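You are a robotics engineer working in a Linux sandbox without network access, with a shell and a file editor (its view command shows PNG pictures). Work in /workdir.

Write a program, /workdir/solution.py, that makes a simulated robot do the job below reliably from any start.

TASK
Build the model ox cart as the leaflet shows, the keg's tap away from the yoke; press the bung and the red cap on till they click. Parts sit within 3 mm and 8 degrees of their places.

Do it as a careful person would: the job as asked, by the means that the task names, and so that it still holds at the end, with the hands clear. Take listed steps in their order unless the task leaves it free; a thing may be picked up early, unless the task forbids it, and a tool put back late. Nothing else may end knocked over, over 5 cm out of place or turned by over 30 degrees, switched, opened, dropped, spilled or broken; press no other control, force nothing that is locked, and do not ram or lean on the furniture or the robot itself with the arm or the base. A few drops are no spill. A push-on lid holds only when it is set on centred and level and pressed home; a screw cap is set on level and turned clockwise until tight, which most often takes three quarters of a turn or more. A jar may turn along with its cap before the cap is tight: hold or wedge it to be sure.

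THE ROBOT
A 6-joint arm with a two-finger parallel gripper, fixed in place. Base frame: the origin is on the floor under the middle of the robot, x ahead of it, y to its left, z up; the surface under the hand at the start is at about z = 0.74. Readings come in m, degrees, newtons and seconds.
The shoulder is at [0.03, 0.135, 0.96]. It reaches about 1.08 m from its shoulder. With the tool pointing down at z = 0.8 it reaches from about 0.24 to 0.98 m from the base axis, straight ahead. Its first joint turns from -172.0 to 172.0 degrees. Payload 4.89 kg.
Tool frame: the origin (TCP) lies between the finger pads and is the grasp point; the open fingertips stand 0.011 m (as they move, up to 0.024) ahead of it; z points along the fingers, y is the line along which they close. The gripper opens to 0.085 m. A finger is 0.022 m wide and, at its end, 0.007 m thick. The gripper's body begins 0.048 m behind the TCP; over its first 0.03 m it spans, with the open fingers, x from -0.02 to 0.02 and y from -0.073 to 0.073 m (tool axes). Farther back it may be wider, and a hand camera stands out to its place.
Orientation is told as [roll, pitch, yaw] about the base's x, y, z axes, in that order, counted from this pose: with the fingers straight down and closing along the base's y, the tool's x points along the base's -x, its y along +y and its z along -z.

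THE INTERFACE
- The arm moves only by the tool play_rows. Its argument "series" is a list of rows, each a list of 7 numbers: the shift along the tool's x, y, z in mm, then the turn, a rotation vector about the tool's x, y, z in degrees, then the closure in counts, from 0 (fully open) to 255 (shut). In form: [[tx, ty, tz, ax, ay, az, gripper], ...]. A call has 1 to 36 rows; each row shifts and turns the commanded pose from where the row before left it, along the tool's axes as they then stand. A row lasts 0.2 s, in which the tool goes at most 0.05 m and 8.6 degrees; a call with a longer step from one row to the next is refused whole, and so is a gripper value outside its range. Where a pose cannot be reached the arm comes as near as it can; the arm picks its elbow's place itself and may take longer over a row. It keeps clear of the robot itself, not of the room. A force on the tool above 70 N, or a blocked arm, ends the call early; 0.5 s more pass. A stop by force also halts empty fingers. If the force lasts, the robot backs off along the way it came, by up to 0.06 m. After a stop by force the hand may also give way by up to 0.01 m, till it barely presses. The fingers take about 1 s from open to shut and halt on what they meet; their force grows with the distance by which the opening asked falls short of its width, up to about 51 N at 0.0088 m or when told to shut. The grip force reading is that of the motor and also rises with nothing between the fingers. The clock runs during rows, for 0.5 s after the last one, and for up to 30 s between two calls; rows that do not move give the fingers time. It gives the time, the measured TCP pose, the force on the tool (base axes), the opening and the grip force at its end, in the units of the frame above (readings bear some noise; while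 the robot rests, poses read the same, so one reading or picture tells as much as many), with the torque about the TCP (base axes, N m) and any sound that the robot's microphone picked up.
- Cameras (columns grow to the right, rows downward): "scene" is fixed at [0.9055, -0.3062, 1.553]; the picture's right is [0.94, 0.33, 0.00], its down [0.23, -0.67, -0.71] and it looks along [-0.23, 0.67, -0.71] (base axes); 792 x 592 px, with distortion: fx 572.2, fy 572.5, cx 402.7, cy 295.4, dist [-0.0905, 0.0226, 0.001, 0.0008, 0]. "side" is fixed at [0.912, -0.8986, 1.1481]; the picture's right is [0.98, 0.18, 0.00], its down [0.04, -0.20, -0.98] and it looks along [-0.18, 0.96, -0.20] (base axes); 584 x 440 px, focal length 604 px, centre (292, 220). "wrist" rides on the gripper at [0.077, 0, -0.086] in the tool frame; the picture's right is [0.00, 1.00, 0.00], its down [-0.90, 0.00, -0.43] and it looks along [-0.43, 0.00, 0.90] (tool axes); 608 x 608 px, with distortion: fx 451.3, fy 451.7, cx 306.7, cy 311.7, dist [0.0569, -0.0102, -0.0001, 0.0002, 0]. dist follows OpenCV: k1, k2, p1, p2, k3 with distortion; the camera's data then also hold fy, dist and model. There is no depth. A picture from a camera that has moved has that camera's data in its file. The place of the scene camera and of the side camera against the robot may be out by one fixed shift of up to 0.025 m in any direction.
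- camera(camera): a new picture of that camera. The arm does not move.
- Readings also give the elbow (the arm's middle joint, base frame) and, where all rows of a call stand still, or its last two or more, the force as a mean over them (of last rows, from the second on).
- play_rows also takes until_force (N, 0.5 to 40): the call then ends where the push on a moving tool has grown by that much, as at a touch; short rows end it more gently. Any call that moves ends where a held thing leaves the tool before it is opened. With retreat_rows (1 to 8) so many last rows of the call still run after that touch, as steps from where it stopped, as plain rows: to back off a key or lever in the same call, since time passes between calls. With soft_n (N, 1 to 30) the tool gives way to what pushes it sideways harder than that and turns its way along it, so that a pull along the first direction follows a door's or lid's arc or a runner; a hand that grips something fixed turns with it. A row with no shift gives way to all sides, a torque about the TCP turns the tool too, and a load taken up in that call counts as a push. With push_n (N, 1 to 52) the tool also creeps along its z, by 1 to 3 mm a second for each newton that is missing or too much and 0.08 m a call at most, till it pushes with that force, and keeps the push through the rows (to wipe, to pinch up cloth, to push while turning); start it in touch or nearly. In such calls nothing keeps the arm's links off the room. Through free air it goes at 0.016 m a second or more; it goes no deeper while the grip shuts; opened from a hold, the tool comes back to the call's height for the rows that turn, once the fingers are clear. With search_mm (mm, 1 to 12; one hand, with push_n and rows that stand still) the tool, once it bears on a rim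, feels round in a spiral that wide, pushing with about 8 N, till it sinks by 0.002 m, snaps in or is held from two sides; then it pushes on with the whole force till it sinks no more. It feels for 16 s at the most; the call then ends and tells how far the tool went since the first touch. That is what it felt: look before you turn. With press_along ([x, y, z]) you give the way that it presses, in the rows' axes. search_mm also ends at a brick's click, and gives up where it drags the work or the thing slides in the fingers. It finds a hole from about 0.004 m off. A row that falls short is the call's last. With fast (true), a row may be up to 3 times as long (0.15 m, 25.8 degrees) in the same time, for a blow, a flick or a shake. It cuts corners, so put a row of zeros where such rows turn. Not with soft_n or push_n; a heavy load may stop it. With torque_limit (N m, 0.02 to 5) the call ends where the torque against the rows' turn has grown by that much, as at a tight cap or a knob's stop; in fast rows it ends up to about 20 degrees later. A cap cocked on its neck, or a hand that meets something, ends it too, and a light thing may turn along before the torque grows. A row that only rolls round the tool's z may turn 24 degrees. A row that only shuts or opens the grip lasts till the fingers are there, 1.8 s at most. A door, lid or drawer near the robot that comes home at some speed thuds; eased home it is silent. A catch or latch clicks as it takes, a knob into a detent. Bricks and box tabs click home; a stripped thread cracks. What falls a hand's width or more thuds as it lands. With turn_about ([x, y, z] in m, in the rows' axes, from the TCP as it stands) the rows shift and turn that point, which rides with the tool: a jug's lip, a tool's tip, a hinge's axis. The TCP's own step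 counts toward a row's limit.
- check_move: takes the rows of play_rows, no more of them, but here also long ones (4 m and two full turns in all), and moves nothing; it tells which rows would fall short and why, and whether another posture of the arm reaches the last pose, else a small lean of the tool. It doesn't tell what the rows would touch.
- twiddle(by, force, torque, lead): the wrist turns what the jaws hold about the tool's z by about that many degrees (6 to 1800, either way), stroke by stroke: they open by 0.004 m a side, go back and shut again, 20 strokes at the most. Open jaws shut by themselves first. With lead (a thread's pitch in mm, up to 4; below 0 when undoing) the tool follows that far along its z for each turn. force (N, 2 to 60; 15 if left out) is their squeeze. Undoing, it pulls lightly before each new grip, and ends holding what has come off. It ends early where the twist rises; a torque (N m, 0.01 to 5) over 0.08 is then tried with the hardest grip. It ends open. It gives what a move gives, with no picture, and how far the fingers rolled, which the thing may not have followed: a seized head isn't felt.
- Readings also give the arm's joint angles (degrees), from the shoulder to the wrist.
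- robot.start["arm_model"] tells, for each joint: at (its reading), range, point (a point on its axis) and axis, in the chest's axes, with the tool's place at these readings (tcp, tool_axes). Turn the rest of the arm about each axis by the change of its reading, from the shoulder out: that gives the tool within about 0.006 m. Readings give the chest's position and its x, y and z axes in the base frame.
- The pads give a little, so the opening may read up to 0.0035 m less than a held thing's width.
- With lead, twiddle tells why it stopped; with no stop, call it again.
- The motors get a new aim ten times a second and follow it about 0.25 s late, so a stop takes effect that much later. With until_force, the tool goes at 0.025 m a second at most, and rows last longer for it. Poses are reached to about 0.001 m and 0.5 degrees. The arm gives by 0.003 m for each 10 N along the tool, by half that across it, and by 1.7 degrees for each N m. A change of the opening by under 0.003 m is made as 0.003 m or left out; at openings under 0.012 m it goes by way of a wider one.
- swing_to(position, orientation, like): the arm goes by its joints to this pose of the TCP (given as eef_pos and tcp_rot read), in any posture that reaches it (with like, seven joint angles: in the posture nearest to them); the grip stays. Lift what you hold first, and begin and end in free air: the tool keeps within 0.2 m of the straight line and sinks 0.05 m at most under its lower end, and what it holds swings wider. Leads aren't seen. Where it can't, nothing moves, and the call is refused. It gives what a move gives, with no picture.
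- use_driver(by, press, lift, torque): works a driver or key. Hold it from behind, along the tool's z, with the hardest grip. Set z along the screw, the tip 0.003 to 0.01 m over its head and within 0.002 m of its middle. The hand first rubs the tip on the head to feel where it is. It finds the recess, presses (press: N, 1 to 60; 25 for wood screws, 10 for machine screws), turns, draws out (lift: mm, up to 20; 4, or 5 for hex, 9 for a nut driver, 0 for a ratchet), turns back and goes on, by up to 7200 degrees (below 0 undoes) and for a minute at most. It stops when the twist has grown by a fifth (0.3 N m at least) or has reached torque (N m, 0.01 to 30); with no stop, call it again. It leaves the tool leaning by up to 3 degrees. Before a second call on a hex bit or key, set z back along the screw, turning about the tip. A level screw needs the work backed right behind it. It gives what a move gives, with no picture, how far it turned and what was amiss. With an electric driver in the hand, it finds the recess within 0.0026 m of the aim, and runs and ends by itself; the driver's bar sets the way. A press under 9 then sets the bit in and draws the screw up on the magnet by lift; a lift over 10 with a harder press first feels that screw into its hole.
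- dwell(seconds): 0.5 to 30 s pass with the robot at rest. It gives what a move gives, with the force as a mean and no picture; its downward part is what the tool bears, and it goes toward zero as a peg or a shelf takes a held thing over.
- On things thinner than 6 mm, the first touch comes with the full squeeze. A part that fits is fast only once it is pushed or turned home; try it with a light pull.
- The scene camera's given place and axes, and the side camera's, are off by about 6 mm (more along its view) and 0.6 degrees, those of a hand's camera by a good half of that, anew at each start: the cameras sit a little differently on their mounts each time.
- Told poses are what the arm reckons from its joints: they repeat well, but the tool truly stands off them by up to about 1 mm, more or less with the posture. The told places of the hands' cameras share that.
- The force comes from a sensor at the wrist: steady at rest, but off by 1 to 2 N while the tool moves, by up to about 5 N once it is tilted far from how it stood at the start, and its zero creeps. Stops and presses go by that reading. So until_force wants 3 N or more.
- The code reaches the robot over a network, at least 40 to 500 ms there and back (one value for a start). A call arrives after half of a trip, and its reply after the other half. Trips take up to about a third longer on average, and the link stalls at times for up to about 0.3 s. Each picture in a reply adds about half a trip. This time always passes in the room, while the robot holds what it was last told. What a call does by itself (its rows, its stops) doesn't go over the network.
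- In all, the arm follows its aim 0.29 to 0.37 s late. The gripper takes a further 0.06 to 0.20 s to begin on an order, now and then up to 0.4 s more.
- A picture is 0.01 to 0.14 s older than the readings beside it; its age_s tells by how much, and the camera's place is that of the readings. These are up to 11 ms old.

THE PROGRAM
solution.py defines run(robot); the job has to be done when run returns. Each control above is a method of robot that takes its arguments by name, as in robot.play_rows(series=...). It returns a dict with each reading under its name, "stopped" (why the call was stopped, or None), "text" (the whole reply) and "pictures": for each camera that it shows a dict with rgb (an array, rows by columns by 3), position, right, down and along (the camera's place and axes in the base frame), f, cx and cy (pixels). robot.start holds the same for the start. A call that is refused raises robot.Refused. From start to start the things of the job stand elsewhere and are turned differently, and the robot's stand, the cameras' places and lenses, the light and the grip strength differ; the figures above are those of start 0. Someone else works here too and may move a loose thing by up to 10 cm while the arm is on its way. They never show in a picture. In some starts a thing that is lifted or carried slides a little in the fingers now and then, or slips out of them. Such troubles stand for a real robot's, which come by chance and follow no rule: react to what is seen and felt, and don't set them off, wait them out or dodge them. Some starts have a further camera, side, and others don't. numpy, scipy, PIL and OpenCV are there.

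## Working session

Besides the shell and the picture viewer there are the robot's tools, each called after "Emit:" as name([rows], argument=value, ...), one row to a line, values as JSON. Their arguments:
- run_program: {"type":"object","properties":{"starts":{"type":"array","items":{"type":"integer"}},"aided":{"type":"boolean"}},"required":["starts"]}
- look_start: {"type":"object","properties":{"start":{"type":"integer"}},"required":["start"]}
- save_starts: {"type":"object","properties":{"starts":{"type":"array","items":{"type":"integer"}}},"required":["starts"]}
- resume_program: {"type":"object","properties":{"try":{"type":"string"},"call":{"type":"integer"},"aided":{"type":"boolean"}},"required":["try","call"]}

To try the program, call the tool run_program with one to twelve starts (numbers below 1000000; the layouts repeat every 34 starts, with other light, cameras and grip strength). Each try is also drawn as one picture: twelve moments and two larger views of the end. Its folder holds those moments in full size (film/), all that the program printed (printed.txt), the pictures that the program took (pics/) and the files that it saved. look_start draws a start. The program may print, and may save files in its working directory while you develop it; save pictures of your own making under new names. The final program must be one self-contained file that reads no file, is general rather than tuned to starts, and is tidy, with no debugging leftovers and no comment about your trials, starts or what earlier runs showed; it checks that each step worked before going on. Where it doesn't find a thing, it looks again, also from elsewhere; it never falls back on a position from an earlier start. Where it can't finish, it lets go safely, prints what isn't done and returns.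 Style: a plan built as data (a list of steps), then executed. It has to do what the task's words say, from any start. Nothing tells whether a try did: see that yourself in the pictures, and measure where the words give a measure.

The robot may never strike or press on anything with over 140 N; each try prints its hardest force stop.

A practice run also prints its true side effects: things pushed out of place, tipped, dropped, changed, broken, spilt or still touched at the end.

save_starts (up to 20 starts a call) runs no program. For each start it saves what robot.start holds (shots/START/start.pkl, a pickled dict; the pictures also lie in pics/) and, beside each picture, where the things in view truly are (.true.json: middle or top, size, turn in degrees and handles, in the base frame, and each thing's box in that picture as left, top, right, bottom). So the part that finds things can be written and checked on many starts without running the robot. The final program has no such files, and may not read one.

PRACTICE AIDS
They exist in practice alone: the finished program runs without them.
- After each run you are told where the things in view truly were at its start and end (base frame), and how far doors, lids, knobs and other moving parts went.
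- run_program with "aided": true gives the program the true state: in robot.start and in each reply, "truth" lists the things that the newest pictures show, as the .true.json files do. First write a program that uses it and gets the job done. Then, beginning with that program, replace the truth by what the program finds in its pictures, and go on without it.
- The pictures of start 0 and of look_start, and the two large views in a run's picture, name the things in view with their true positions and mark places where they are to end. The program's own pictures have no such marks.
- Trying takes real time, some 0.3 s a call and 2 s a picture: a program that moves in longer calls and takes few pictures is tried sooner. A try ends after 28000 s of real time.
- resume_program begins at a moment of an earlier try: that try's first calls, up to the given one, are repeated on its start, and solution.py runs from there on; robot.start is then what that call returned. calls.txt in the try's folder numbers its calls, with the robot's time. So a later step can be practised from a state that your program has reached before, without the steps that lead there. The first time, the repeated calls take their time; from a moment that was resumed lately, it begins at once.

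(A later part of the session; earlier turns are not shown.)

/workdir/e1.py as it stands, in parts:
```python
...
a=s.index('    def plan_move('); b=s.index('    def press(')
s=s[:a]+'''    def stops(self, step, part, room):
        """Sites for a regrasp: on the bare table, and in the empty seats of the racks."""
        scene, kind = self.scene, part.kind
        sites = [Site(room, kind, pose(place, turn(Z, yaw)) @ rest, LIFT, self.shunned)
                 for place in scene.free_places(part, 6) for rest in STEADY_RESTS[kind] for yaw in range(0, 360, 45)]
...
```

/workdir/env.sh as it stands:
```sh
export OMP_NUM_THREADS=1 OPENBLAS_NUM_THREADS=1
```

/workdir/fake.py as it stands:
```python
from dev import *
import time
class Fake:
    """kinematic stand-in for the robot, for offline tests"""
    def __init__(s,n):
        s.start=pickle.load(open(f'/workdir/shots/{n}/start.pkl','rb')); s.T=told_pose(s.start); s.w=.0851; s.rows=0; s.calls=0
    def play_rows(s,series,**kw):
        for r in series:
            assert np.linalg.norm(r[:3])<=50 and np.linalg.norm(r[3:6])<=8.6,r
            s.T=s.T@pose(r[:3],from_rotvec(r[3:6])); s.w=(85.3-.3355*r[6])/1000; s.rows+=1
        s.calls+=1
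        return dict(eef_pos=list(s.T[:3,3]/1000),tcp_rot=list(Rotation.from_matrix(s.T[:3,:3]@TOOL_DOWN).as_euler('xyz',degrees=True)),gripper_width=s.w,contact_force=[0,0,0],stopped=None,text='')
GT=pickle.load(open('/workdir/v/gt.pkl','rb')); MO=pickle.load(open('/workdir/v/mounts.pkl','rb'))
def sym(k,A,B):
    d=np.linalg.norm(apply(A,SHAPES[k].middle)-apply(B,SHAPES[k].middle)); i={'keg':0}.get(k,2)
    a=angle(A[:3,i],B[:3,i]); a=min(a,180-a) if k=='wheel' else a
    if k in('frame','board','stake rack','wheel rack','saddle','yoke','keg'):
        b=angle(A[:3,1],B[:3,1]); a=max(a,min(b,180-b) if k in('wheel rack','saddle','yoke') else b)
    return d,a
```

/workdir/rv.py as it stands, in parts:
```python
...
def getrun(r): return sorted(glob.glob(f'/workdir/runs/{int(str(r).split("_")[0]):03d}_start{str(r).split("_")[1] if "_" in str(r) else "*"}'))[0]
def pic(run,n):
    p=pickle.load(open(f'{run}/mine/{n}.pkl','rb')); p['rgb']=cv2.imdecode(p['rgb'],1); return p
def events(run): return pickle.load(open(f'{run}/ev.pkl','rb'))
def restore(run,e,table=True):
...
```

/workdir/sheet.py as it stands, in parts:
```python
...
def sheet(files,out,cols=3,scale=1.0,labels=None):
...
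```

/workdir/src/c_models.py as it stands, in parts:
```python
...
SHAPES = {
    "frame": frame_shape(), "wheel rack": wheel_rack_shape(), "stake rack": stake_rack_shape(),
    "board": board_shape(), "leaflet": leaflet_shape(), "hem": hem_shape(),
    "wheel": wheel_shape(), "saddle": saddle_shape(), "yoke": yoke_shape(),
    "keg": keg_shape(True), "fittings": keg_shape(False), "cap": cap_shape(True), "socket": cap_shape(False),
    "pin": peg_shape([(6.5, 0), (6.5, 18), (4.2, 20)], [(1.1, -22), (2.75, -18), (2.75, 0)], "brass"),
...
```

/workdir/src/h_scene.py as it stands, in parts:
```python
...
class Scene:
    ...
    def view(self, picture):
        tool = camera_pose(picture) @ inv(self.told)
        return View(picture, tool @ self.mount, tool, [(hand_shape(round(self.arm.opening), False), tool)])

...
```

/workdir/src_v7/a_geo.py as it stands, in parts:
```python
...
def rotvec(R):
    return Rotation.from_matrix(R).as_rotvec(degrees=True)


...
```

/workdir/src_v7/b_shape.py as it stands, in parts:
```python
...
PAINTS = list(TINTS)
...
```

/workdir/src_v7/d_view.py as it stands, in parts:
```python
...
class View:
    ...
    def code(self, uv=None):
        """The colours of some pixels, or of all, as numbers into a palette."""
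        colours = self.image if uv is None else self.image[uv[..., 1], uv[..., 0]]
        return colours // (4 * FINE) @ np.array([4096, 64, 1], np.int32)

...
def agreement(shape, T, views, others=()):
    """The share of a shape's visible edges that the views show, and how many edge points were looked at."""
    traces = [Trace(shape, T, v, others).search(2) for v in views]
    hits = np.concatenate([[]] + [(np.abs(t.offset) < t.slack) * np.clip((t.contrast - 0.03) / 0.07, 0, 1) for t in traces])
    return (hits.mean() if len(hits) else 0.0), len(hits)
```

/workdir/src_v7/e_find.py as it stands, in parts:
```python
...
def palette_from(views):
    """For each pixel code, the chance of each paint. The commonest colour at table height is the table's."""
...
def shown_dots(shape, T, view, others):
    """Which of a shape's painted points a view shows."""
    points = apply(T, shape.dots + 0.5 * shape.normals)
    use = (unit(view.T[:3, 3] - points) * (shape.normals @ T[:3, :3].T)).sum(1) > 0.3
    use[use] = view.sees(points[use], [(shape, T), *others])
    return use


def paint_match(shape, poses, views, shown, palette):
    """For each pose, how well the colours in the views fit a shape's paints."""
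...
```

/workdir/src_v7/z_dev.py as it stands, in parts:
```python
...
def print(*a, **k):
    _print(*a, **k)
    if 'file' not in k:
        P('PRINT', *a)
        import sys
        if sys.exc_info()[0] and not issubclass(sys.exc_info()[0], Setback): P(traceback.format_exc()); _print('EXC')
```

```bash
cd /workdir && cat mem.py; cat rv.py; cat mv.py; cat src/z_dev.py; ls runs/028_start46 runs/028_start46/pics | head -40; W=200 ./lg.sh 28_46 0 200 | grep -v "follow\|line\|open_to" | head -60
```

```text
from rv import *
import resource
def m(t): print(t, resource.getrusage(0).ru_maxrss//1024, round(time.time()-t0), flush=True)
t0=time.time()
run=getrun(sys.argv[1]); n=int(sys.argv[1].split('_')[1])
b=Builder(Fake(n)); sc=b.scene
sc.sweep=lambda k:[pic(run,i) for i in range(1,14)]
sc.views_of=lambda *a:[sc.view(pic(run,i)) for i in range(14,18)]
sp=Scene.spot
def spot(s,kind,*a,**k):
    r=sp(s,kind,*a,**k); m(f'{kind} {r[0]:.2f}'); return r
Scene.spot=spot
sc.survey(); m('survey')
for number,step in enumerate(PLAN):
    if step.kind in('bung','keg','pin') and step.action=='fit': b.plan_move(step,sc.all(step.kind)[0],0); m(step.kind)
from fake import *
def getrun(r): return sorted(glob.glob(f'/workdir/runs/{int(str(r).split("_")[0]):03d}_start{str(r).split("_")[1] if "_" in str(r) else "*"}'))[0]
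def pic(run,n):
    p=pickle.load(open(f'{run}/mine/{n}.pkl','rb')); p['rgb']=cv2.imdecode(p['rgb'],1); return p
def events(run): return pickle.load(open(f'{run}/ev.pkl','rb'))
def restore(run,e,table=True):
    b=Builder(Fake(0)); sc=b.scene; sc.mount,sc.told=e['mount'],e['told']; sc.arm.opening=e['opening']
    sc.things=[Thing(k,T) for k,T,h in e['things']]
    for t,(k,T,h) in zip(sc.things,e['things']): t.host=sc.things[h] if h is not None else None
    sc.held=sc.things[e['held']] if e['held'] is not None else None; sc.in_hand=e['in_hand']
    b.done={n:sc.things[i] for n,i in e['fitted'].items()}
    if os.path.exists(f'{run}/pal.pkl'): sc.palette=pickle.load(open(f'{run}/pal.pkl','rb')).astype('f4')
    if table: sc.within_table=lambda p: table_of(run)(p)
    return b,sc
@functools.cache
def table_of(run):
    f=f'{run}/table.npy'; g=np.c_[np.mgrid[-150:1250:2.5,-250:1150:2.5].reshape(2,-1).T+1,np.zeros(560*560)]
    if not os.path.exists(f):
        e=[e for e in events(run) if e['tag']=='survey'][0]; b,sc=restore(run,e,False)
        np.save(f,table_map([sc.view(pic(run,i)) for i in range(1,e['pic']+1)],sc.bodies(),sc.palette)(g).reshape(560,560).astype('f2'))
    w=np.load(f).astype('f4'); return lambda p: w[tuple(np.int32((p[...,:2]-(-150,-250))/2.5).clip(0,559).T)]
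def overlay(sc,v,s=1.5,extra=(),box=None):
    im=cv2.resize((v.image[:,:,::-1]//32).astype("u1"),None,fx=s,fy=s,interpolation=cv2.INTER_CUBIC)
    B=sc.bodies()+([(sc.held.shape,v.tool@sc.in_hand)] if sc.held else [])+list(extra)
    for i,(S,T) in enumerate(B+[(pads_shape(round(sc.arm.opening,1)),v.tool)]):
        bl=v.blockers
        if i==len(B): v.blockers=[]
        t=Trace(S,T,v,B[:i]+B[i+1:],count=500).search(2); v.blockers=bl
        for u,o,c in zip(t.uv,t.offset,t.contrast):
            p=(u+.5)*s-.5; cv2.circle(im,(int(p[0]*16),int(p[1]*16)),11,(0,255,0) if abs(o)<1 and c>.05 else (255,0,255),-1,cv2.LINE_AA,4)
    if box: im=im[int(box[1]*s):int(box[3]*s),int(box[0]*s):int(box[2]*s)]
    return im
if __name__=='__main__':
    run=getrun(sys.argv[1]); E=events(run); ims=[]; s=float(os.environ.get('S',1.2)); box=eval(os.environ.get('BOX','None'))
    for n in map(int,sys.argv[2:]):
        m=min([e['pic'] for e in E if e['pic']>=n] or [E[-1]['pic']]); e=[e for e in E if e['pic']==m][-1]
        b,sc=restore(run,e); v=sc.view(pic(run,n))
        ims.append(overlay(sc,v,s,[(SHAPES[e['kind']],e['T'])] if e['tag']=='spot' and e['T'] is not None else [],box) if not os.environ.get('RAW') else cv2.resize((v.image[:,:,::-1]//32).astype("u1"),None,fx=s,fy=s))
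    sheet(ims,'v/a.png',int(os.environ.get('C',2 if len(ims) in (2,4) else 3)),1,sys.argv[2:])
# mv.py run:pic ... -> v/a.png
from rv import *
ims=[]; s=float(os.environ.get('S',0.9)); box=eval(os.environ.get('BOX','None'))
for a in sys.argv[1:]:
    r,n=a.split(':'); raw=n.endswith('r'); n=int(n.rstrip('r')); run=getrun(r); E=events(run)
    m=min([e['pic'] for e in E if e['pic']>=n] or [E[-1]['pic']]); e=[e for e in E if e['pic']==m][-1]
    b,sc=restore(run,e); v=sc.view(pic(run,n))
    if raw:
        im=cv2.resize((v.image[:,:,::-1]//32).astype("u1"),None,fx=s,fy=s,interpolation=cv2.INTER_CUBIC)
        ims.append(im[int(box[1]*s):int(box[3]*s),int(box[0]*s):int(box[2]*s)] if box else im)
    else: ims.append(overlay(sc,v,s,[(SHAPES[e['kind']],e['T'])] if e['tag']=='spot' and e['T'] is not None else [],box))
sheet(ims,'v/a.png',int(os.environ.get('C',2 if len(ims) in (2,4) else 3)),1,sys.argv[1:])


# ======== dev hooks
import pickle, time, traceback, os
np.set_printoptions(precision=2, suppress=True, linewidth=200)
LOG = open('log.txt', 'w'); EV = []; T0 = time.time(); NP = [0]; B = [None]; NC = [0]
def P(*a): print(f'[{NC[0]} p{NP[0]} {time.time()-T0:.0f}s]', *a, file=LOG, flush=True)
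def d6(A, Bb): return np.r_[Bb[:3, 3] - A[:3, 3], rotvec(Bb[:3, :3] @ A[:3, :3].T)]
def wrap(cls, name):
    def deco(f):
        old = getattr(cls, name)
        setattr(cls, name, lambda self, *a, **k: f(old, self, *a, **k))
    return deco
def snap(tag, **k):
    sc = B[0].scene
    EV.append(dict(tag=tag, pic=NP[0], call=NC[0], mount=sc.mount, told=sc.told, opening=sc.arm.opening, in_hand=sc.in_hand, held=sc.things.index(sc.held) if sc.held else None,
                   fitted={n: sc.things.index(t) for n, t in B[0].done.items() if t in sc.things},
                   things=[(t.kind, t.T, sc.things.index(t.host) if t.host in sc.things else None) for t in sc.things], **k))
    pickle.dump(EV, open('ev.pkl', 'wb'))
AG = [0, 0]; _agreement = agreement
def agreement(shape, *a):
    r = _agreement(shape, *a)
    if B[0] and B[0].scene.held and shape is B[0].scene.held.shape: AG[:] = max(AG[0], r[0]), AG[1] + 1
    return r
class Spy:
    def __init__(s, r): s.r = r; s.start = r.start; s.Refused = r.Refused; s.truth = None
    def camera(s, **k):
        r = s.r.camera(**k); NP[0] += 1; NC[0] += 1; p = r['pictures'][k['camera']]; s.truth = r.get('truth')
        os.makedirs('mine', exist_ok=True)
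        pickle.dump(dict(p, rgb=cv2.imencode('.jpg', np.asarray(p['rgb']), [1, 98, cv2.IMWRITE_JPEG_SAMPLING_FACTOR, cv2.IMWRITE_JPEG_SAMPLING_FACTOR_444])[1], truth=s.truth), open(f'mine/{NP[0]}.pkl', 'wb')); return r
    def play_rows(s, **k):
        r = s.r.play_rows(**k); NC[0] += 1
        extra = [l for l in r['text'].split('\n') if not l.startswith(('t:', 'eef', 'tcp', 'contact', 'wrist', 'grip', 'joint', 'elbow', 'chest', 'mean', 'stopped in row', 'stops so far'))]
        if extra or (r['stopped'] and 'as was asked' not in r['stopped']): P('  TEXT', r['stopped'], extra, r['contact_force'])
        return r
@wrap(Builder, '__init__')
def _(old, s, robot): old(s, Spy(robot)); B[0] = s
@wrap(Scene, 'survey')
def _(old, s):
    old(s); P('survey', s.mount[:3, 3], s.arm.shift, [(t.kind, t.middle[:2].round().tolist()) for t in s.things if not t.host]); snap('survey'); pickle.dump(s.palette.astype('f2'), open('pal.pkl', 'wb'))
@wrap(Scene, 'spot')
def _(old, s, kind, views, *a, **k):
    v, T = old(s, kind, views, *a, **k); th = k.get('thing') or (a[2] if len(a) > 2 else None)
    P('  spot', kind, len(views), round(v, 2), '' if T is None else d6(th.T, T) if th else T[:3, 3].round()); snap('spot', kind=kind, n=len(views), T=T); return v, T
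@wrap(Scene, 'refit')
def _(old, s, thing, view, spread, others, *a):
    T = thing.T; ok = old(s, thing, view, spread, others, *a)
    P('  refit', thing.kind, ok, round(merit(thing.shape, thing.T, view, others, s.palette), 2), d6(T, thing.T)); snap('refit'); return ok
@wrap(Builder, 'take')
def _(old, s, part):
    move = s.move
    P('take', part.kind, part.middle, 'cost', round(move.cost, 1), 'tilt', round(angle(move.take.tool[:3, 2], -Z)), round(angle(move.put.tool[:3, 2], -Z)), move.grasp.pinch[:3], 'open', move.take.opening, move.put.opening)
    old(s, part); P('  held', round(s.arm.opening, 1), s.arm.force, d6(inv(move.grasp.T), s.scene.in_hand))
@wrap(Builder, 'nudge')
def _(old, s, part):
    F = s.scene.all('frame')[0].T; P('nudge', part.kind, apply(inv(F), part.middle)); snap('nudge'); r = old(s, part); P('  nudged', r, apply(inv(F), part.middle), s.arm.opening, round(angle(s.arm.aim[:3, 2], -Z))); return r
@wrap(Builder, 'plan_move')
def _(old, s, step, part, *a, **k):
    r = old(s, step, part, *a, **k)
    if k or not r: P('plan', step.kind, part.kind, k, bool(r), part.middle.round()); snap('plan')
    return r
@wrap(Builder, 'sight')
def _(old, s, *a):
    T = s.scene.in_hand; AG[:] = 0, 0; r = old(s, *a); P('  sight', round(AG[0], 2), AG[1], d6(T, s.scene.in_hand)); snap('sight'); return r
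@wrap(Arm, 'feel')
def _(old, s, T, force, *a):
    e = d6(s.aim, s.at); r = old(s, T, force, *a); P('  feel', force, r, 'before', e[:3], 'after', d6(T, s.at), s.force); return r
@wrap(Builder, 'sits')
def _(old, s, step, part, views):
    r = old(s, step, part, views); g = nearest_alike(part.kind, s.goal(step)[0], part.T); D = inv(g) @ part.T
    P('  sits', part.kind, r, round(merit(part.shape, part.T, views, s.scene.bodies(part), s.scene.palette), 2), D[:3, 3], rotvec(D[:3, :3])); snap('sits'); return r
@wrap(Arm, 'play')
def _(old, s, poses, **o):
    a = s.at; r = old(s, poses, **o)
    if 'push_n' in o: P('  push', o['push_n'], d6(a, s.at)[:3], s.force)
    return r
@wrap(Arm, 'bear')
def _(old, s, f):
    a = s.at; old(s, f); P('  bear', f, d6(a, s.at), s.force)
@wrap(Arm, 'reckon_from')
def _(old, s, T):
    d = d6(s.at, T); old(s, T)
    if np.abs(d[:3]).max() > 1.0 or np.abs(d[3:]).max() > 0.3: P('  reckon', d)
@wrap(Builder, 'build')
def _(old, s):
    r = old(s); snap('end'); return r
_run = run
def run(robot):
    try: _run(robot)
    except Exception: P(traceback.format_exc()); print(traceback.format_exc()[-600:])
    P('end')
_print = print
def print(*a, **k):
    _print(*a, **k)
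    if 'file' not in k:
        P('PRINT', *a)
        import sys
        if sys.exc_info()[0] and not issubclass(sys.exc_info()[0], Setback): P(traceback.format_exc()); _print('EXC')
runs/028_start46:
calls.txt
ev.pkl
film
film.png
log.txt
mine
pal.pkl
pics
printed.txt
solution.py

runs/028_start46/pics:
000_scene.json
000_scene.png
000_side.json
000_side.png
000_wrist.json
000_wrist.png
003_wrist.json
003_wrist.png
006_wrist.json
006_wrist.png
009_wrist.json
009_wrist.png
011_wrist.json
011_wrist.png
014_wrist.json
014_wrist.png
016_wrist.json
016_wrist.png
019_wrist.json
019_wrist.png
021_wrist.json
021_wrist.png
024_wrist.json
024_wrist.png
026_wrist.json
026_wrist.png
029_wrist.json
[3 p1 3s] reckon [1.13 -0.17 -0.51 -0.02 -0.06 0.01]
[27 p13 35s] spot frame 13 0.4 [566. 455. 741.]
[27 p13 39s] spot full board 13 0.35 [807. 106. 743.]
[27 p13 42s] spot full stake rack 13 0.29 [331. 696. 740.]
[27 p13 49s] spot full wheel rack 13 0.08 [322. 725. 742.]
[29 p14 80s] reckon [1.85 1.05 0.41 -0.02 -0.16 0.03]
[49 p24 104s] reckon [-1.38 -0.38 -0.27 0.02 0.03 0.04]
[65 p32 148s] spot frame 32 0.36 [563. 456. 744.]
[65 p32 169s] spot full board 32 0.36 [806. 108. 745.]
[65 p32 192s] spot full stake rack 32 0.31 [326. 697. 741.]
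[65 p32 219s] spot full wheel rack 32 0.08 [324. 717. 739.]
[65 p32 219s] PRINT survey table: the cart's frame is not to be seen
[67 p32 230s] feel 10 False before [0.2 0. 0.1] after [0.3 -0.1 -0. -0. 0. -0. ] [-0.4 0.6 1.3]
[93 p45 265s] spot frame 13 0.54 [564. 453. 740.]
[93 p45 267s] spot full board 13 0.36 [806. 106. 744.]
[93 p45 269s] spot full stake rack 13 0.34 [332. 697. 741.]
[93 p45 272s] spot full wheel rack 13 0.08 [327. 720. 742.]
[95 p46 279s] reckon [1.55 1.17 0.31 -0.04 -0.02 -0.08]
[115 p56 301s] reckon [-1.82 -0.85 0.14 0.1 -0.06 -0.02]
[131 p64 324s] spot full board 32 0.37 [806. 108. 745.]
[131 p64 329s] spot full stake rack 32 0.3 [326. 698. 741.]
[131 p64 335s] spot full wheel rack 32 0.08 [325. 717. 744.]
[135 p66 350s] reckon [1.66 1.1 -0.02 -0.03 -0.06 -0.1 ]
[138 p67 357s] reckon [-1.74 0.67 -0.08 -0.07 -0.12 0.09]
[140 p68 361s] reckon [1.69 -1.76 -0.18 -0.06 -0.15 -0.06]
[140 p68 373s] spot keg 36 0.57 [680. 246. 786.]
[140 p68 381s] spot saddle 36 0.49 [656. 113. 753.]
[140 p68 390s] spot saddle 36 0.57 [917. 170. 751.]
[140 p68 395s] spot pin 36 0.66 [415. 825. 746.]
[140 p68 401s] spot pin 36 0.65 [455. 278. 746.]
[140 p68 406s] spot bung 36 0.56 [746. 18. 749.]
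[140 p68 412s] spot cap 36 0.62 [881. 254. 757.]
[140 p68 412s] survey [73.26 0.03 -88.86] [1.45 -0.11 -0.43] [('leaflet', [953.0, 444.0]), ('leaflet', [760.0, 775.0]), ('frame', [563.0, 455.0]), ('keg', [670.0, 239.0]), ('saddle', [655.0, 112.0]), 
[140 p68 413s] PRINT fit wheel: the hand can't get at the wheel
[142 p68 428s] feel 10 False before [0. 0. 0.] after [-0.1 0. -0.6 -0. -0. -0. ] [0.2 0.7 -0.3]
[142 p68 428s] PRINT fit wheel: the hand can't get at the wheel
[144 p68 430s] feel 10 False before [0. 0. -0.1] after [0. 0. -0.3 0. 0. 0. ] [-0.1 0.7 0.9]
[146 p69 433s] reckon [-0.23 -0.23 -0.71 0.13 0.16 -0.45]
[148 p70 435s] reckon [-1.05 0.37 -0.21 -0.09 -0.08 0.06]
[158 p75 446s] reckon [0.4 -0.24 -1.13 0. 0.07 -0.07]
[170 p81 460s] spot full board 13 0.64 [805. 108. 741.]
[170 p81 462s] spot full stake rack 13 0.46 [329. 697. 739.]
[170 p81 464s] spot full wheel rack 13 0.08 [324. 715. 740.]
[170 p81 464s] PRINT fit wheel: the hand can't get at the wheel
[172 p81 468s] feel 10 False before [0. 0. 0.] after [0. 0.2 -0.2 0. -0. -0. ] [1.3 1.4 0.3]
[172 p81 468s] PRINT fit wheel: the hand can't get at the wheel
[174 p81 470s] feel 10 False before [0.1 0. -0.1] after [0.3 -0.2 0.1 0. 0. 0. ] [2.2 0.7 0.5]
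[174 p81 470s] PRINT fit wheel: the hand can't get at the wheel
[176 p81 472s] feel 10 False before [0. 0. 0.] after [0.8 0.6 0. 0. 0. 0. ] [1.2 1. 1. ]
```

```bash
cd /workdir && . ./env.sh && cat > o1.py <<'E'
from rv import *
run=getrun(sys.argv[1]); ims=[pic(run,int(i))['rgb'][:,:,::-1] for i in sys.argv[2:]]
sheet([cv2.resize(i,None,fx=.7,fy=.7) for i in ims],'v/a.png',3,1,sys.argv[2:])
E
python o1.py 28_46 1 2 5 6 7 11; cat runs/028_start46/pics/000_wrist.json | head -c 900; python - <<'E'
from rv import *
run=getrun('28_46')
E=events(run)
for e in E[:12]: print(e['tag'],e['pic'],e['mount'][:3,3].round(1),rotvec(e['mount'][:3,:3]@e['told'][:3,:3].T).round(2), e['told'][:3,3].round(1))
E
```

```text
{"position": [0.1, 0.4361, 1.1526], "right": [-0.0015, 1.0, -0.0003], "down": [0.9024, 0.0014, 0.4309], "along": [0.4309, 0.0005, -0.9024], "f": 451.3, "cx": 306.7, "cy": 311.7, "fy": 451.7, "dist": [0.0569, -0.0102, -0.0001, 0.0002, 0], "model": "radial", "age_s": 0.043}spot 13 [ 73.7   0.2 -89. ] [ 0.07  0.18 -0.56] [ 76.9   0.7 -85.5]
spot 13 [ 73.7   0.2 -89. ] [ 0.07  0.18 -0.56] [ 76.9   0.7 -85.5]
spot 13 [ 73.7   0.2 -89. ] [ 0.07  0.18 -0.56] [ 76.9   0.7 -85.5]
spot 13 [ 73.7   0.2 -89. ] [ 0.07  0.18 -0.56] [ 76.9   0.7 -85.5]
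spot 32 [ 73.7   0.2 -89. ] [ 0.07  0.18 -0.56] [ 76.9   0.7 -85.5]
spot 32 [ 73.7   0.2 -89. ] [ 0.07  0.18 -0.56] [ 76.9   0.7 -85.5]
spot 32 [ 73.7   0.2 -89. ] [ 0.07  0.18 -0.56] [ 76.9   0.7 -85.5]
spot 32 [ 73.7   0.2 -89. ] [ 0.07  0.18 -0.56] [ 76.9   0.7 -85.5]
spot 45 [ 73.7   0.1 -89. ] [ 0.06  0.16 -0.6 ] [ 76.9   0.7 -85.5]
spot 45 [ 73.7   0.1 -89. ] [ 0.06  0.16 -0.6 ] [ 76.9   0.7 -85.5]
spot 45 [ 73.7   0.1 -89. ] [ 0.06  0.16 -0.6 ] [ 76.9   0.7 -85.5]
spot 45 [ 73.7   0.1 -89. ] [ 0.06  0.16 -0.6 ] [ 76.9   0.7 -85.5]
```

View /workdir/v/a.png

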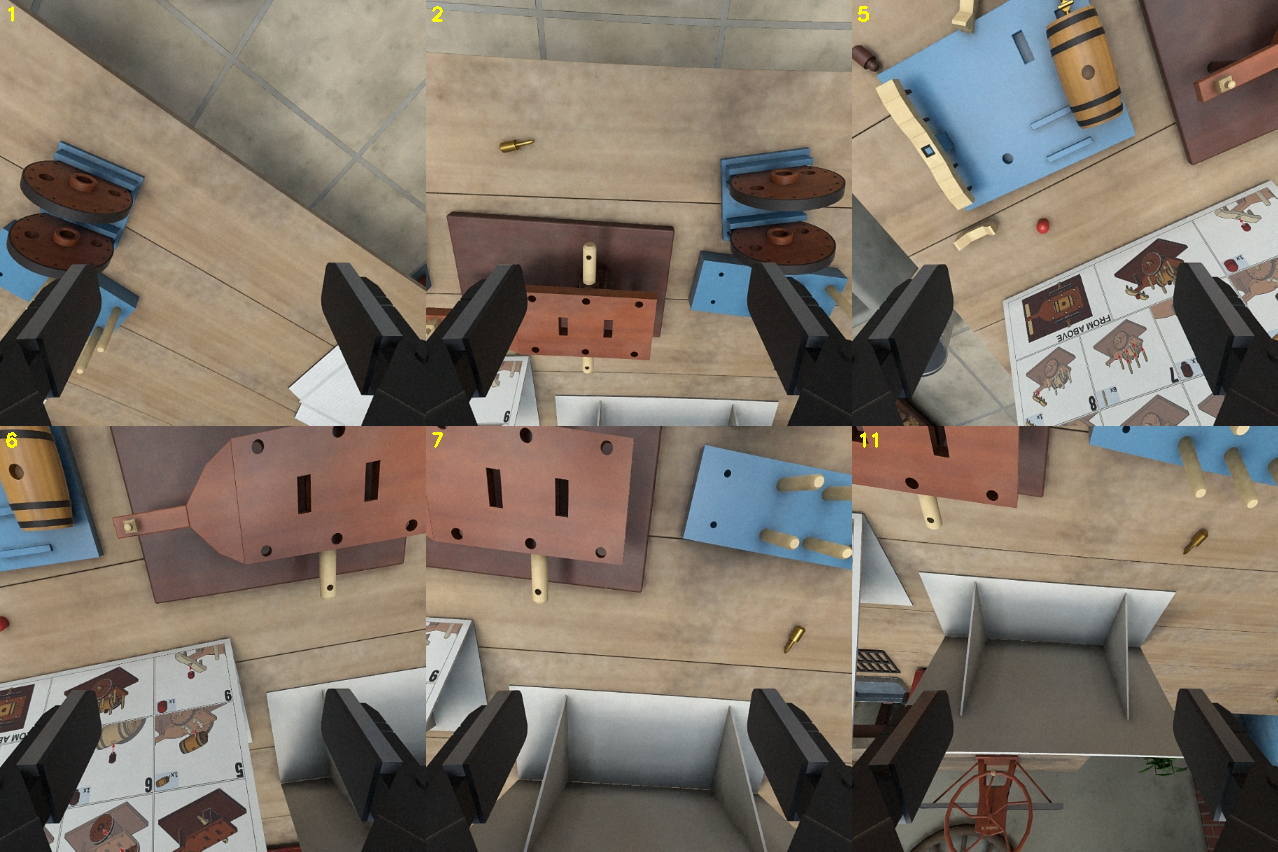

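```bash
cd /workdir && . ./env.sh && cat fake.py && sed -n 1,224p src/c_models.py
```

```text
from dev import *
import time
class Fake:
    """kinematic stand-in for the robot, for offline tests"""
    def __init__(s,n):
        s.start=pickle.load(open(f'/workdir/shots/{n}/start.pkl','rb')); s.T=told_pose(s.start); s.w=.0851; s.rows=0; s.calls=0
    def play_rows(s,series,**kw):
        for r in series:
            assert np.linalg.norm(r[:3])<=50 and np.linalg.norm(r[3:6])<=8.6,r
            s.T=s.T@pose(r[:3],from_rotvec(r[3:6])); s.w=(85.3-.3355*r[6])/1000; s.rows+=1
        s.calls+=1
        return dict(eef_pos=list(s.T[:3,3]/1000),tcp_rot=list(Rotation.from_matrix(s.T[:3,:3]@TOOL_DOWN).as_euler('xyz',degrees=True)),gripper_width=s.w,contact_force=[0,0,0],stopped=None,text='')
GT=pickle.load(open('/workdir/v/gt.pkl','rb')); MO=pickle.load(open('/workdir/v/mounts.pkl','rb'))
def sym(k,A,B):
    d=np.linalg.norm(apply(A,SHAPES[k].middle)-apply(B,SHAPES[k].middle)); i={'keg':0}.get(k,2)
    a=angle(A[:3,i],B[:3,i]); a=min(a,180-a) if k=='wheel' else a
    if k in('frame','board','stake rack','wheel rack','saddle','yoke','keg'):
        b=angle(A[:3,1],B[:3,1]); a=max(a,min(b,180-b) if k in('wheel rack','saddle','yoke') else b)
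    return d,a


# ---------------------------------------------------------------- the kit, its racks and the gripper

TABLE, REACH = 740.0, 1170.0
ACROSS = pose(R=np.c_[Y, Z, X])
STAKE_HOLES = [(x, y) for x in (-109, -45, 19) for y in (-41, 41)]
RACK_HOLES = [(x, y) for x in (-50, 0, 50) for y in (-25, 25)]


def frame_shape():
    s = Shape()
    s.box((-155, 155), (-100, 100), (0, 14.6), "dark")
    s.prism([(-130, -50), (39.5, -50), (62.5, -36.2), (86, -8.7), (86, 8.7), (62.5, 36.2), (39.5, 50), (-130, 50)],
            90, 104, "bed")
    s.box((86, 152.3), (-8.7, 8.7), (90, 104), "bed")
    s.box((130.4, 140.4), (-5, 5), (104, 115.6), "pale")
    s.lathe([(2.75, 115.6), (2.75, 125), (2, 126)], "pale", pose((135.4, 0, 0)))
    for hole in STAKE_HOLES:
        s.opening(circle(4.85, 16) + hole, 104)
    for x in (-73, -17):
        s.opening(rectangle(x - 5.5, x + 5.5, -14.5, 14.5), 104)
    for side in (-1, 1):
        s.lathe([(8, 50), (8, 102), (5.7, 105)], "pale", lying(side * Y, at=(-45, 0, 78)), 32)
        s.bore(3.1, side * 91.8, 0, 8, pose((-45, 0, 78), turn(Z, 90)))
    s.lathe([(12.5, -50), (12.5, 50)], None, lying(Y, at=(-45, 0, 78)))
    s.lathe([(5.8, 14.6), (5.8, 90)], None, pose((105.5, 0, 0)))
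    s.box((-65, -25), (-25, 25), (14.6, 90), seen=False)
    return s.done()


def wheel_rack_shape():
    s = Shape()
    s.box((-55, 55), (-60, 60), (0, 7), "blue")
    for y in (-49, -27, 27, 49):
        s.box((-50, 50), (y - 3.7, y + 3.7), (7, 27), "blue")
    return s.done()


def stake_rack_shape():
    s = Shape()
    s.box((-70, 140), (-45, 45), (0, 28), "blue")
    for y in (-25, 25):
        s.opening(circle(3.3, 12) + (110, y), 28)
    return s.done()


def board_shape():
    s = Shape()
    s.box((-215, 25), (-90, 90), (0, 18), "blue")
    for x in (-185, -135):
        s.opening(rectangle(x - 6, x + 6, -62.8, -33.2), 18)
    s.opening(circle(6.5, 16) + (-60, 50), 18)
    for y in (28.5, 71.5):
        s.box((-164.5, -105.5), (y - 3.5, y + 3.5), (18, 23), "blue")
    s.box((-9, 9), (-11, 11), (18, 52), "blue", seen=False)
    return s.done()


def leaflet_shape():
    s = Shape()
    s.box((-214, 214), (0, 315), (-1, 1), "white", pose((0, 0, 1), turn(X, 59)))
    s.box((-214, 214), (0, 190), (0, 2), "white")
    for x in (-140, 140):
        s.prism([(0, 0), (190, 0), (103, 171)], x - 1, x + 1, None, ACROSS, seen=False)
    return s.done()


def hem_shape():
    """The white strip along which a leaflet's stand meets the table."""
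    s = Shape()
    s.box((-214, 214), (0, 16), (0, 2), "white", seen=False)
    return s.done()


def wheel_shape():
    s = Shape()
    s.lathe([(58, -6), (58, 6)], "dark", n=64)
    s.lathe([(14, -15), (14, 15)], "bed")
    for side in (-1, 1):
        s.opening(circle(8.65), 15, lying(side * Z, Y))
    return s.done().repaint("iron", lambda x, y, z: np.hypot(x, y) > 55)


def peg_shape(head, shank, paint):
    s = Shape()
    s.lathe(head, paint)
    s.lathe(shank, paint, rings=[0])
    return s.done()


def saddle_shape():
    s = Shape()
    s.prism(mirrored([(29, 0), (29, 21), (26, 21), (13, 8)]), -7, 7, "pale", ACROSS)
    s.prism(mirrored([(11.5, -11), (14, -8.5), (14, 0)]), -4.8, 4.8, "pale", ACROSS)
    return s.done()


def keg_shape(body):
    s = Shape()
    half = [(28.5, 10), (27.8, 25), (27.4, 31.2), (25.9, 41), (25.3, 47.2), (23.9, 50.2)]
    s.lathe([(r, -x) for r, x in half[::-1]] + half, "oak" if body else None, lying(X), 48,
            [0, 1, 2, 3, 4, 7, 8, 9, 10, 11], body)
    s.bore(6.25, 0, 0, 28.5, np.eye(4))
    s.lathe([(2.9, -71), (2.9, -50.2)], "brass", lying(X, at=(0, 0, -11.2)), 12, [])
    s.lathe([(4.4, -15), (4.4, -4)], "brass", pose((-60, 0, 0)), 12)
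    s.box((-61, -59), (-7.4, 7.4), (-3.7, 3.9), "brass")
    s.lathe([(2.9, -21), (2.9, -11.2)], "brass", pose((-71, 0, 0)), 12, [0])
    return s.done().repaint("iron", lambda x, y, z: (np.abs(np.abs(np.abs(x) - 36) - 8) < 3) & (np.hypot(y, z) > 24))


def yoke_shape():
    s = Shape()
    s.prism(mirrored([(18, 0), (34, 4), (56, 4), (72, -1), (72, 13), (56, 18), (34, 18), (18, 14)]), -10, 10,
            "pale", ACROSS)
    s.opening(rectangle(-5.7, 5.7, -5.7, 5.7), 14)
    for y in (-61.2, -29, 29, 61.2):
        s.lathe([(2.2, -25), (2.2, 3)], "dark", pose((0, y, 0)), 12, [0])
    return s.done()


def cap_shape(whole):
    s = Shape()
    s.lathe([(9, 0), (9, 12), (8.2, 15.4), (5.8, 18.1), (2.3, 19.7), (0.5, 20)], "red", seen=whole)
    s.rim(np.c_[circle(3.3, 16), np.zeros(16)], -Z)
    return s.done()


def fingertip(opening):
    """How far the fingertips stand ahead of the TCP."""
    return np.sqrt(57.5 ** 2 - (opening / 2 - 5.7) ** 2) - 33.0


@functools.cache
def pads_shape(opening):
    """The two finger pads, in the tool frame."""
    s = Shape()
    a = np.radians(np.arange(0, 91, 15))
    outline = mirrored([(11, -37.4), *np.c_[6 + 5 * np.cos(a), 5 * np.sin(a) - 5]])
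    for side in (-1, 1):
        T = pose((0, side * opening / 2, fingertip(opening)), np.c_[side * X, Z, -side * Y])
        s.prism(outline, -6.5, -1.5, T=T)
        metal = len(s.lines)
        s.prism(outline, -1.5, 0, T=T)
        for line in s.lines[metal:]:
            line[:, 12] = 0
        s.box((-7, 7), (-40, -9), (-13.5, -5.5), T=T, seen=False)
        s.box((-7, 7), (-60, -38.4), (-30, -2), T=T, seen=False)
    return s.done()


@functools.cache
def hand_shape(opening, camera=True):
    """The room that the gripper takes up, in the tool frame."""
    s, w, t = Shape(), opening / 2, fingertip(opening)
    wide, back = 63 + 0.35 * min(w, 20), -63 - 0.55 * w
    for side in (-1, 1):
        T = pose(R=np.c_[side * Y, Z, side * X])
        s.box((w, w + 7.5), (t - 38, t), (-11, 11), T=T, seen=False)
        s.prism([(w + 6, t - 40), (w + 20, t - 40), (w + 14, t - 14), (w + 6, t - 6)], -9, 9, T=T, seen=False)
        s.prism([(w, t - 60), (w + 35, t - 60), (w + 35, t - 46), (w + 20, t - 35), (w, t - 38)], -16, 16,
                T=T, seen=False)
        s.solid([(y, z, x) for x in (-21, 21) for y, z in
                 [(0, -98), (42, -98), (wide, back - 9), (wide, back + 4), (w + 33, t - 50), (w + 2, t - 46), (0, -60)]], T=T)
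    if camera:
        s.lathe([(43, -200), (43, -96), (26, -66)], n=32, seen=False)
        s.solid([(x, y, z) for y in (-18, 18) for x, z in [(30, -124), (30, -100), (91, -77), (104, -108), (76, -121)]])
        s.box((-56, -20), (-21, 21), (-123, -78), seen=False)
    return s.done()


SHAPES = {
    "frame": frame_shape(), "wheel rack": wheel_rack_shape(), "stake rack": stake_rack_shape(),
    "board": board_shape(), "leaflet": leaflet_shape(), "hem": hem_shape(),
    "wheel": wheel_shape(), "saddle": saddle_shape(), "yoke": yoke_shape(),
    "keg": keg_shape(True), "fittings": keg_shape(False), "cap": cap_shape(True), "socket": cap_shape(False),
    "pin": peg_shape([(6.5, 0), (6.5, 18), (4.2, 20)], [(1.1, -22), (2.75, -18), (2.75, 0)], "brass"),
    "bung": peg_shape([(9, 0), (9, 15), (7, 17)], [(4.3, -8), (5.75, -6), (5.75, 0)], "dark"),
    "stake": peg_shape([(6.5, 0), (6, 71), (4.1, 75)], [(3, -12), (4.5, -10), (4.5, 0)], "pale"),
}

# Where the racks hold things upright.
SEATS = {
    "wheel": [("wheel rack", lying(Y, at=(0, y, 65))) for y in (-38, 38)],
    "stake": [("stake rack", pose((x, y, 28))) for x, y in RACK_HOLES],
    "pin": [("stake rack", pose((110, y, 28))) for y in (-25, 25)],
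    "saddle": [("board", pose((x, -48, 18))) for x in (-185, -135)],
    "bung": [("board", pose((-60, 50, 18)))],
    "yoke": [("board", pose((0, 0, 52)))],
}
RACKS = {"board": "yoke", "stake rack": "stake", "wheel rack": "wheel"}


def stocked(rack):
    """A rack together with the parts that come in it."""
    s = Shape()
    for shape, T in [(SHAPES[rack], np.eye(4))] + [(SHAPES[RACKS[rack]], T) for _, T in SEATS[RACKS[rack]]]:
        for solid, paint in zip(shape.solids, shape.paints):
            s.solid(solid, paint, T)
        s.line(T, *np.split(shape.edges[:, :12], 4, 1), shape.edges[:, 12])
    return s.done()


SHAPES.update({"full " + rack: stocked(rack) for rack in RACKS})


def resting(kind, *turns):
    """Poses in which a thing lies on level ground, with its middle over the origin."""
    shape = SHAPES[kind]
    return [pose(-R @ shape.middle * (1, 1, 0) - (shape.corners @ R[2]).min() * Z, R) for R in turns]


UPRIGHT, ON_SIDE, ON_END, ON_HEAD = np.eye(3), turn(Y, 90), turn(X, 90), turn(Y, 180)
RESTS = {kind: resting(kind, *turns) for kind, turns in {
    **{kind: [UPRIGHT] for kind in SHAPES},
    "wheel": [UPRIGHT, ON_SIDE], "pin": [ON_SIDE], "bung": [ON_SIDE, ON_HEAD, UPRIGHT], "stake": [ON_SIDE],
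    "cap": [UPRIGHT, ON_SIDE, ON_HEAD], "saddle": [UPRIGHT, ON_SIDE, ON_END, ON_HEAD], "yoke": [ON_SIDE, ON_END, ON_HEAD, UPRIGHT],
    "keg": [ON_SIDE] + [turn(X, roll) for roll in np.arange(0, 360, 22.5)]}.items()}
# How a part that has fallen may also stand, or lean on something.
ODD_RESTS = {kind: resting(kind, *[turn(Y, tilt) for tilt in tilts]) for kind, tilts in {
    "wheel": (20, 45, 70), "pin": (0, 45, 135, 180), "stake": (0, 30, 60, 120, 150, 180),
    "cap": (30, 55, 130, 155), "saddle": (45, 135), "yoke": (45, 135)}.items()}
AT_BUNG_HOLE = [pose(37 * Z)] + [pose(28.5 * Z + 13 * heading(yaw), turn(Z, yaw)) @ RESTS["bung"][0] for yaw in (0, 180)]
STEADY_RESTS = {kind: rests[:-1] if kind in ("bung", "cap", "yoke") else rests for kind, rests in RESTS.items()}
```

```bash
cd /workdir && . ./env.sh && cat > o2.py <<'E'
from rv import *
run=getrun('28_46'); E=events(run)
e=E[0]; b,sc=restore(run,e,False)
views=[sc.view(pic(run,i)) for i in range(1,14)]
pal=palette_from(views)
es=[x for x in E if x['tag']=='survey'][0]
print(es['mount'][:3,3],rotvec(es['mount'][:3,:3]@e['mount'][:3,:3].T), es['told'][:3,3], e['told'][:3,3])
for x in E[:4]:
    S=SHAPES[x['kind']]; T=x['T']
    print(x['kind'],agreement(S,T,views),paint_match(S,T[None],views,[shown_dots(S,T,v,()) for v in views],pal))
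    print('   ',[ (i+1,round(agreement(S,T,[v])[0],2),agreement(S,T,[v])[1]) for i,v in enumerate(views) if agreement(S,T,[v])[1]>10])
tr=pic(run,2)['truth']; print([(t['name'],t.get('middle') or t.get('top')) for t in tr] if isinstance(tr,list) else tr)
cols=dict(table=(200,170,120),blue=(0,0,255),bed=(255,100,0),dark=(90,0,90),pale=(255,255,0),white=(255,255,255),iron=(60,60,60),brass=(0,255,0),oak=(0,255,255),red=(255,0,0))
print(PAINTS)
ims=[]
for i in (0,1,2):
    v=views[i]; ch=pal[v.code()]
    ims.append((v.image[:,:,::-1]//32).astype('u1')); ims.append((ch@np.array([cols.get(p,(128,128,128)) for p in PAINTS],'f4')[:ch.shape[-1]]).clip(0,255).astype('u1')[:,:,::-1])
sheet([cv2.resize(i,None,fx=.7,fy=.7) for i in ims[::2]+ims[1::2]],'v/a.png',3,1,list('123123'))
E
python o2.py
```

```text
[ 73.26   0.03 -88.86] [-0.25  0.28  0.09] [ 76.98  -0.1  -86.71] [ 76.9   0.7 -85.5]
frame (np.float64(0.4044311179612506), 1216) [0.83]
    [(2, np.float64(0.27), 260), (3, np.float64(0.49), 82), (5, np.float64(0.23), 109), (6, np.float64(0.45), 236), (7, np.float64(0.54), 170), (8, np.float64(0.56), 41), (11, np.float64(0.6), 79), (12, np.float64(0.41), 164), (13, np.float64(0.29), 75)]
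full board (np.float64(0.3526525880248076), 1168) [0.75]
    [(3, np.float64(0.3), 342), (4, np.float64(0.13), 239), (5, np.float64(0.49), 280), (6, np.float64(0.37), 103), (12, np.float64(0.21), 14), (13, np.float64(0.52), 190)]
full stake rack (np.float64(0.293503204502224), 1155) [0.81]
    [(1, np.float64(0.14), 138), (2, np.float64(0.3), 151), (7, np.float64(0.22), 187), (8, np.float64(0.38), 272), (9, np.float64(0.11), 126), (10, np.float64(0.53), 179), (11, np.float64(0.22), 102)]
full wheel rack (np.float64(0.15686883335612567), 1763) [0.3]
    [(1, np.float64(0.23), 191), (2, np.float64(0.19), 98), (7, np.float64(0.07), 231), (8, np.float64(0.16), 407), (9, np.float64(0.29), 316), (10, np.float64(0.07), 369), (11, np.float64(0.08), 151)]
[('cart frame', None), ('cart wheel', None), ('linchpin', None), ('cart wheel', None), ('linchpin', None), ('stake', None), ('stake', None), ('stake', None), ('stake', None), ('stake', None), ('stake', None), ('keg saddle', None), ('keg saddle', None), ('little keg', None), ('yoke', None), ('bung', None)]
['table', 'white', 'blue', 'bed', 'dark', 'iron', 'pale', 'oak', 'brass', 'red']
```

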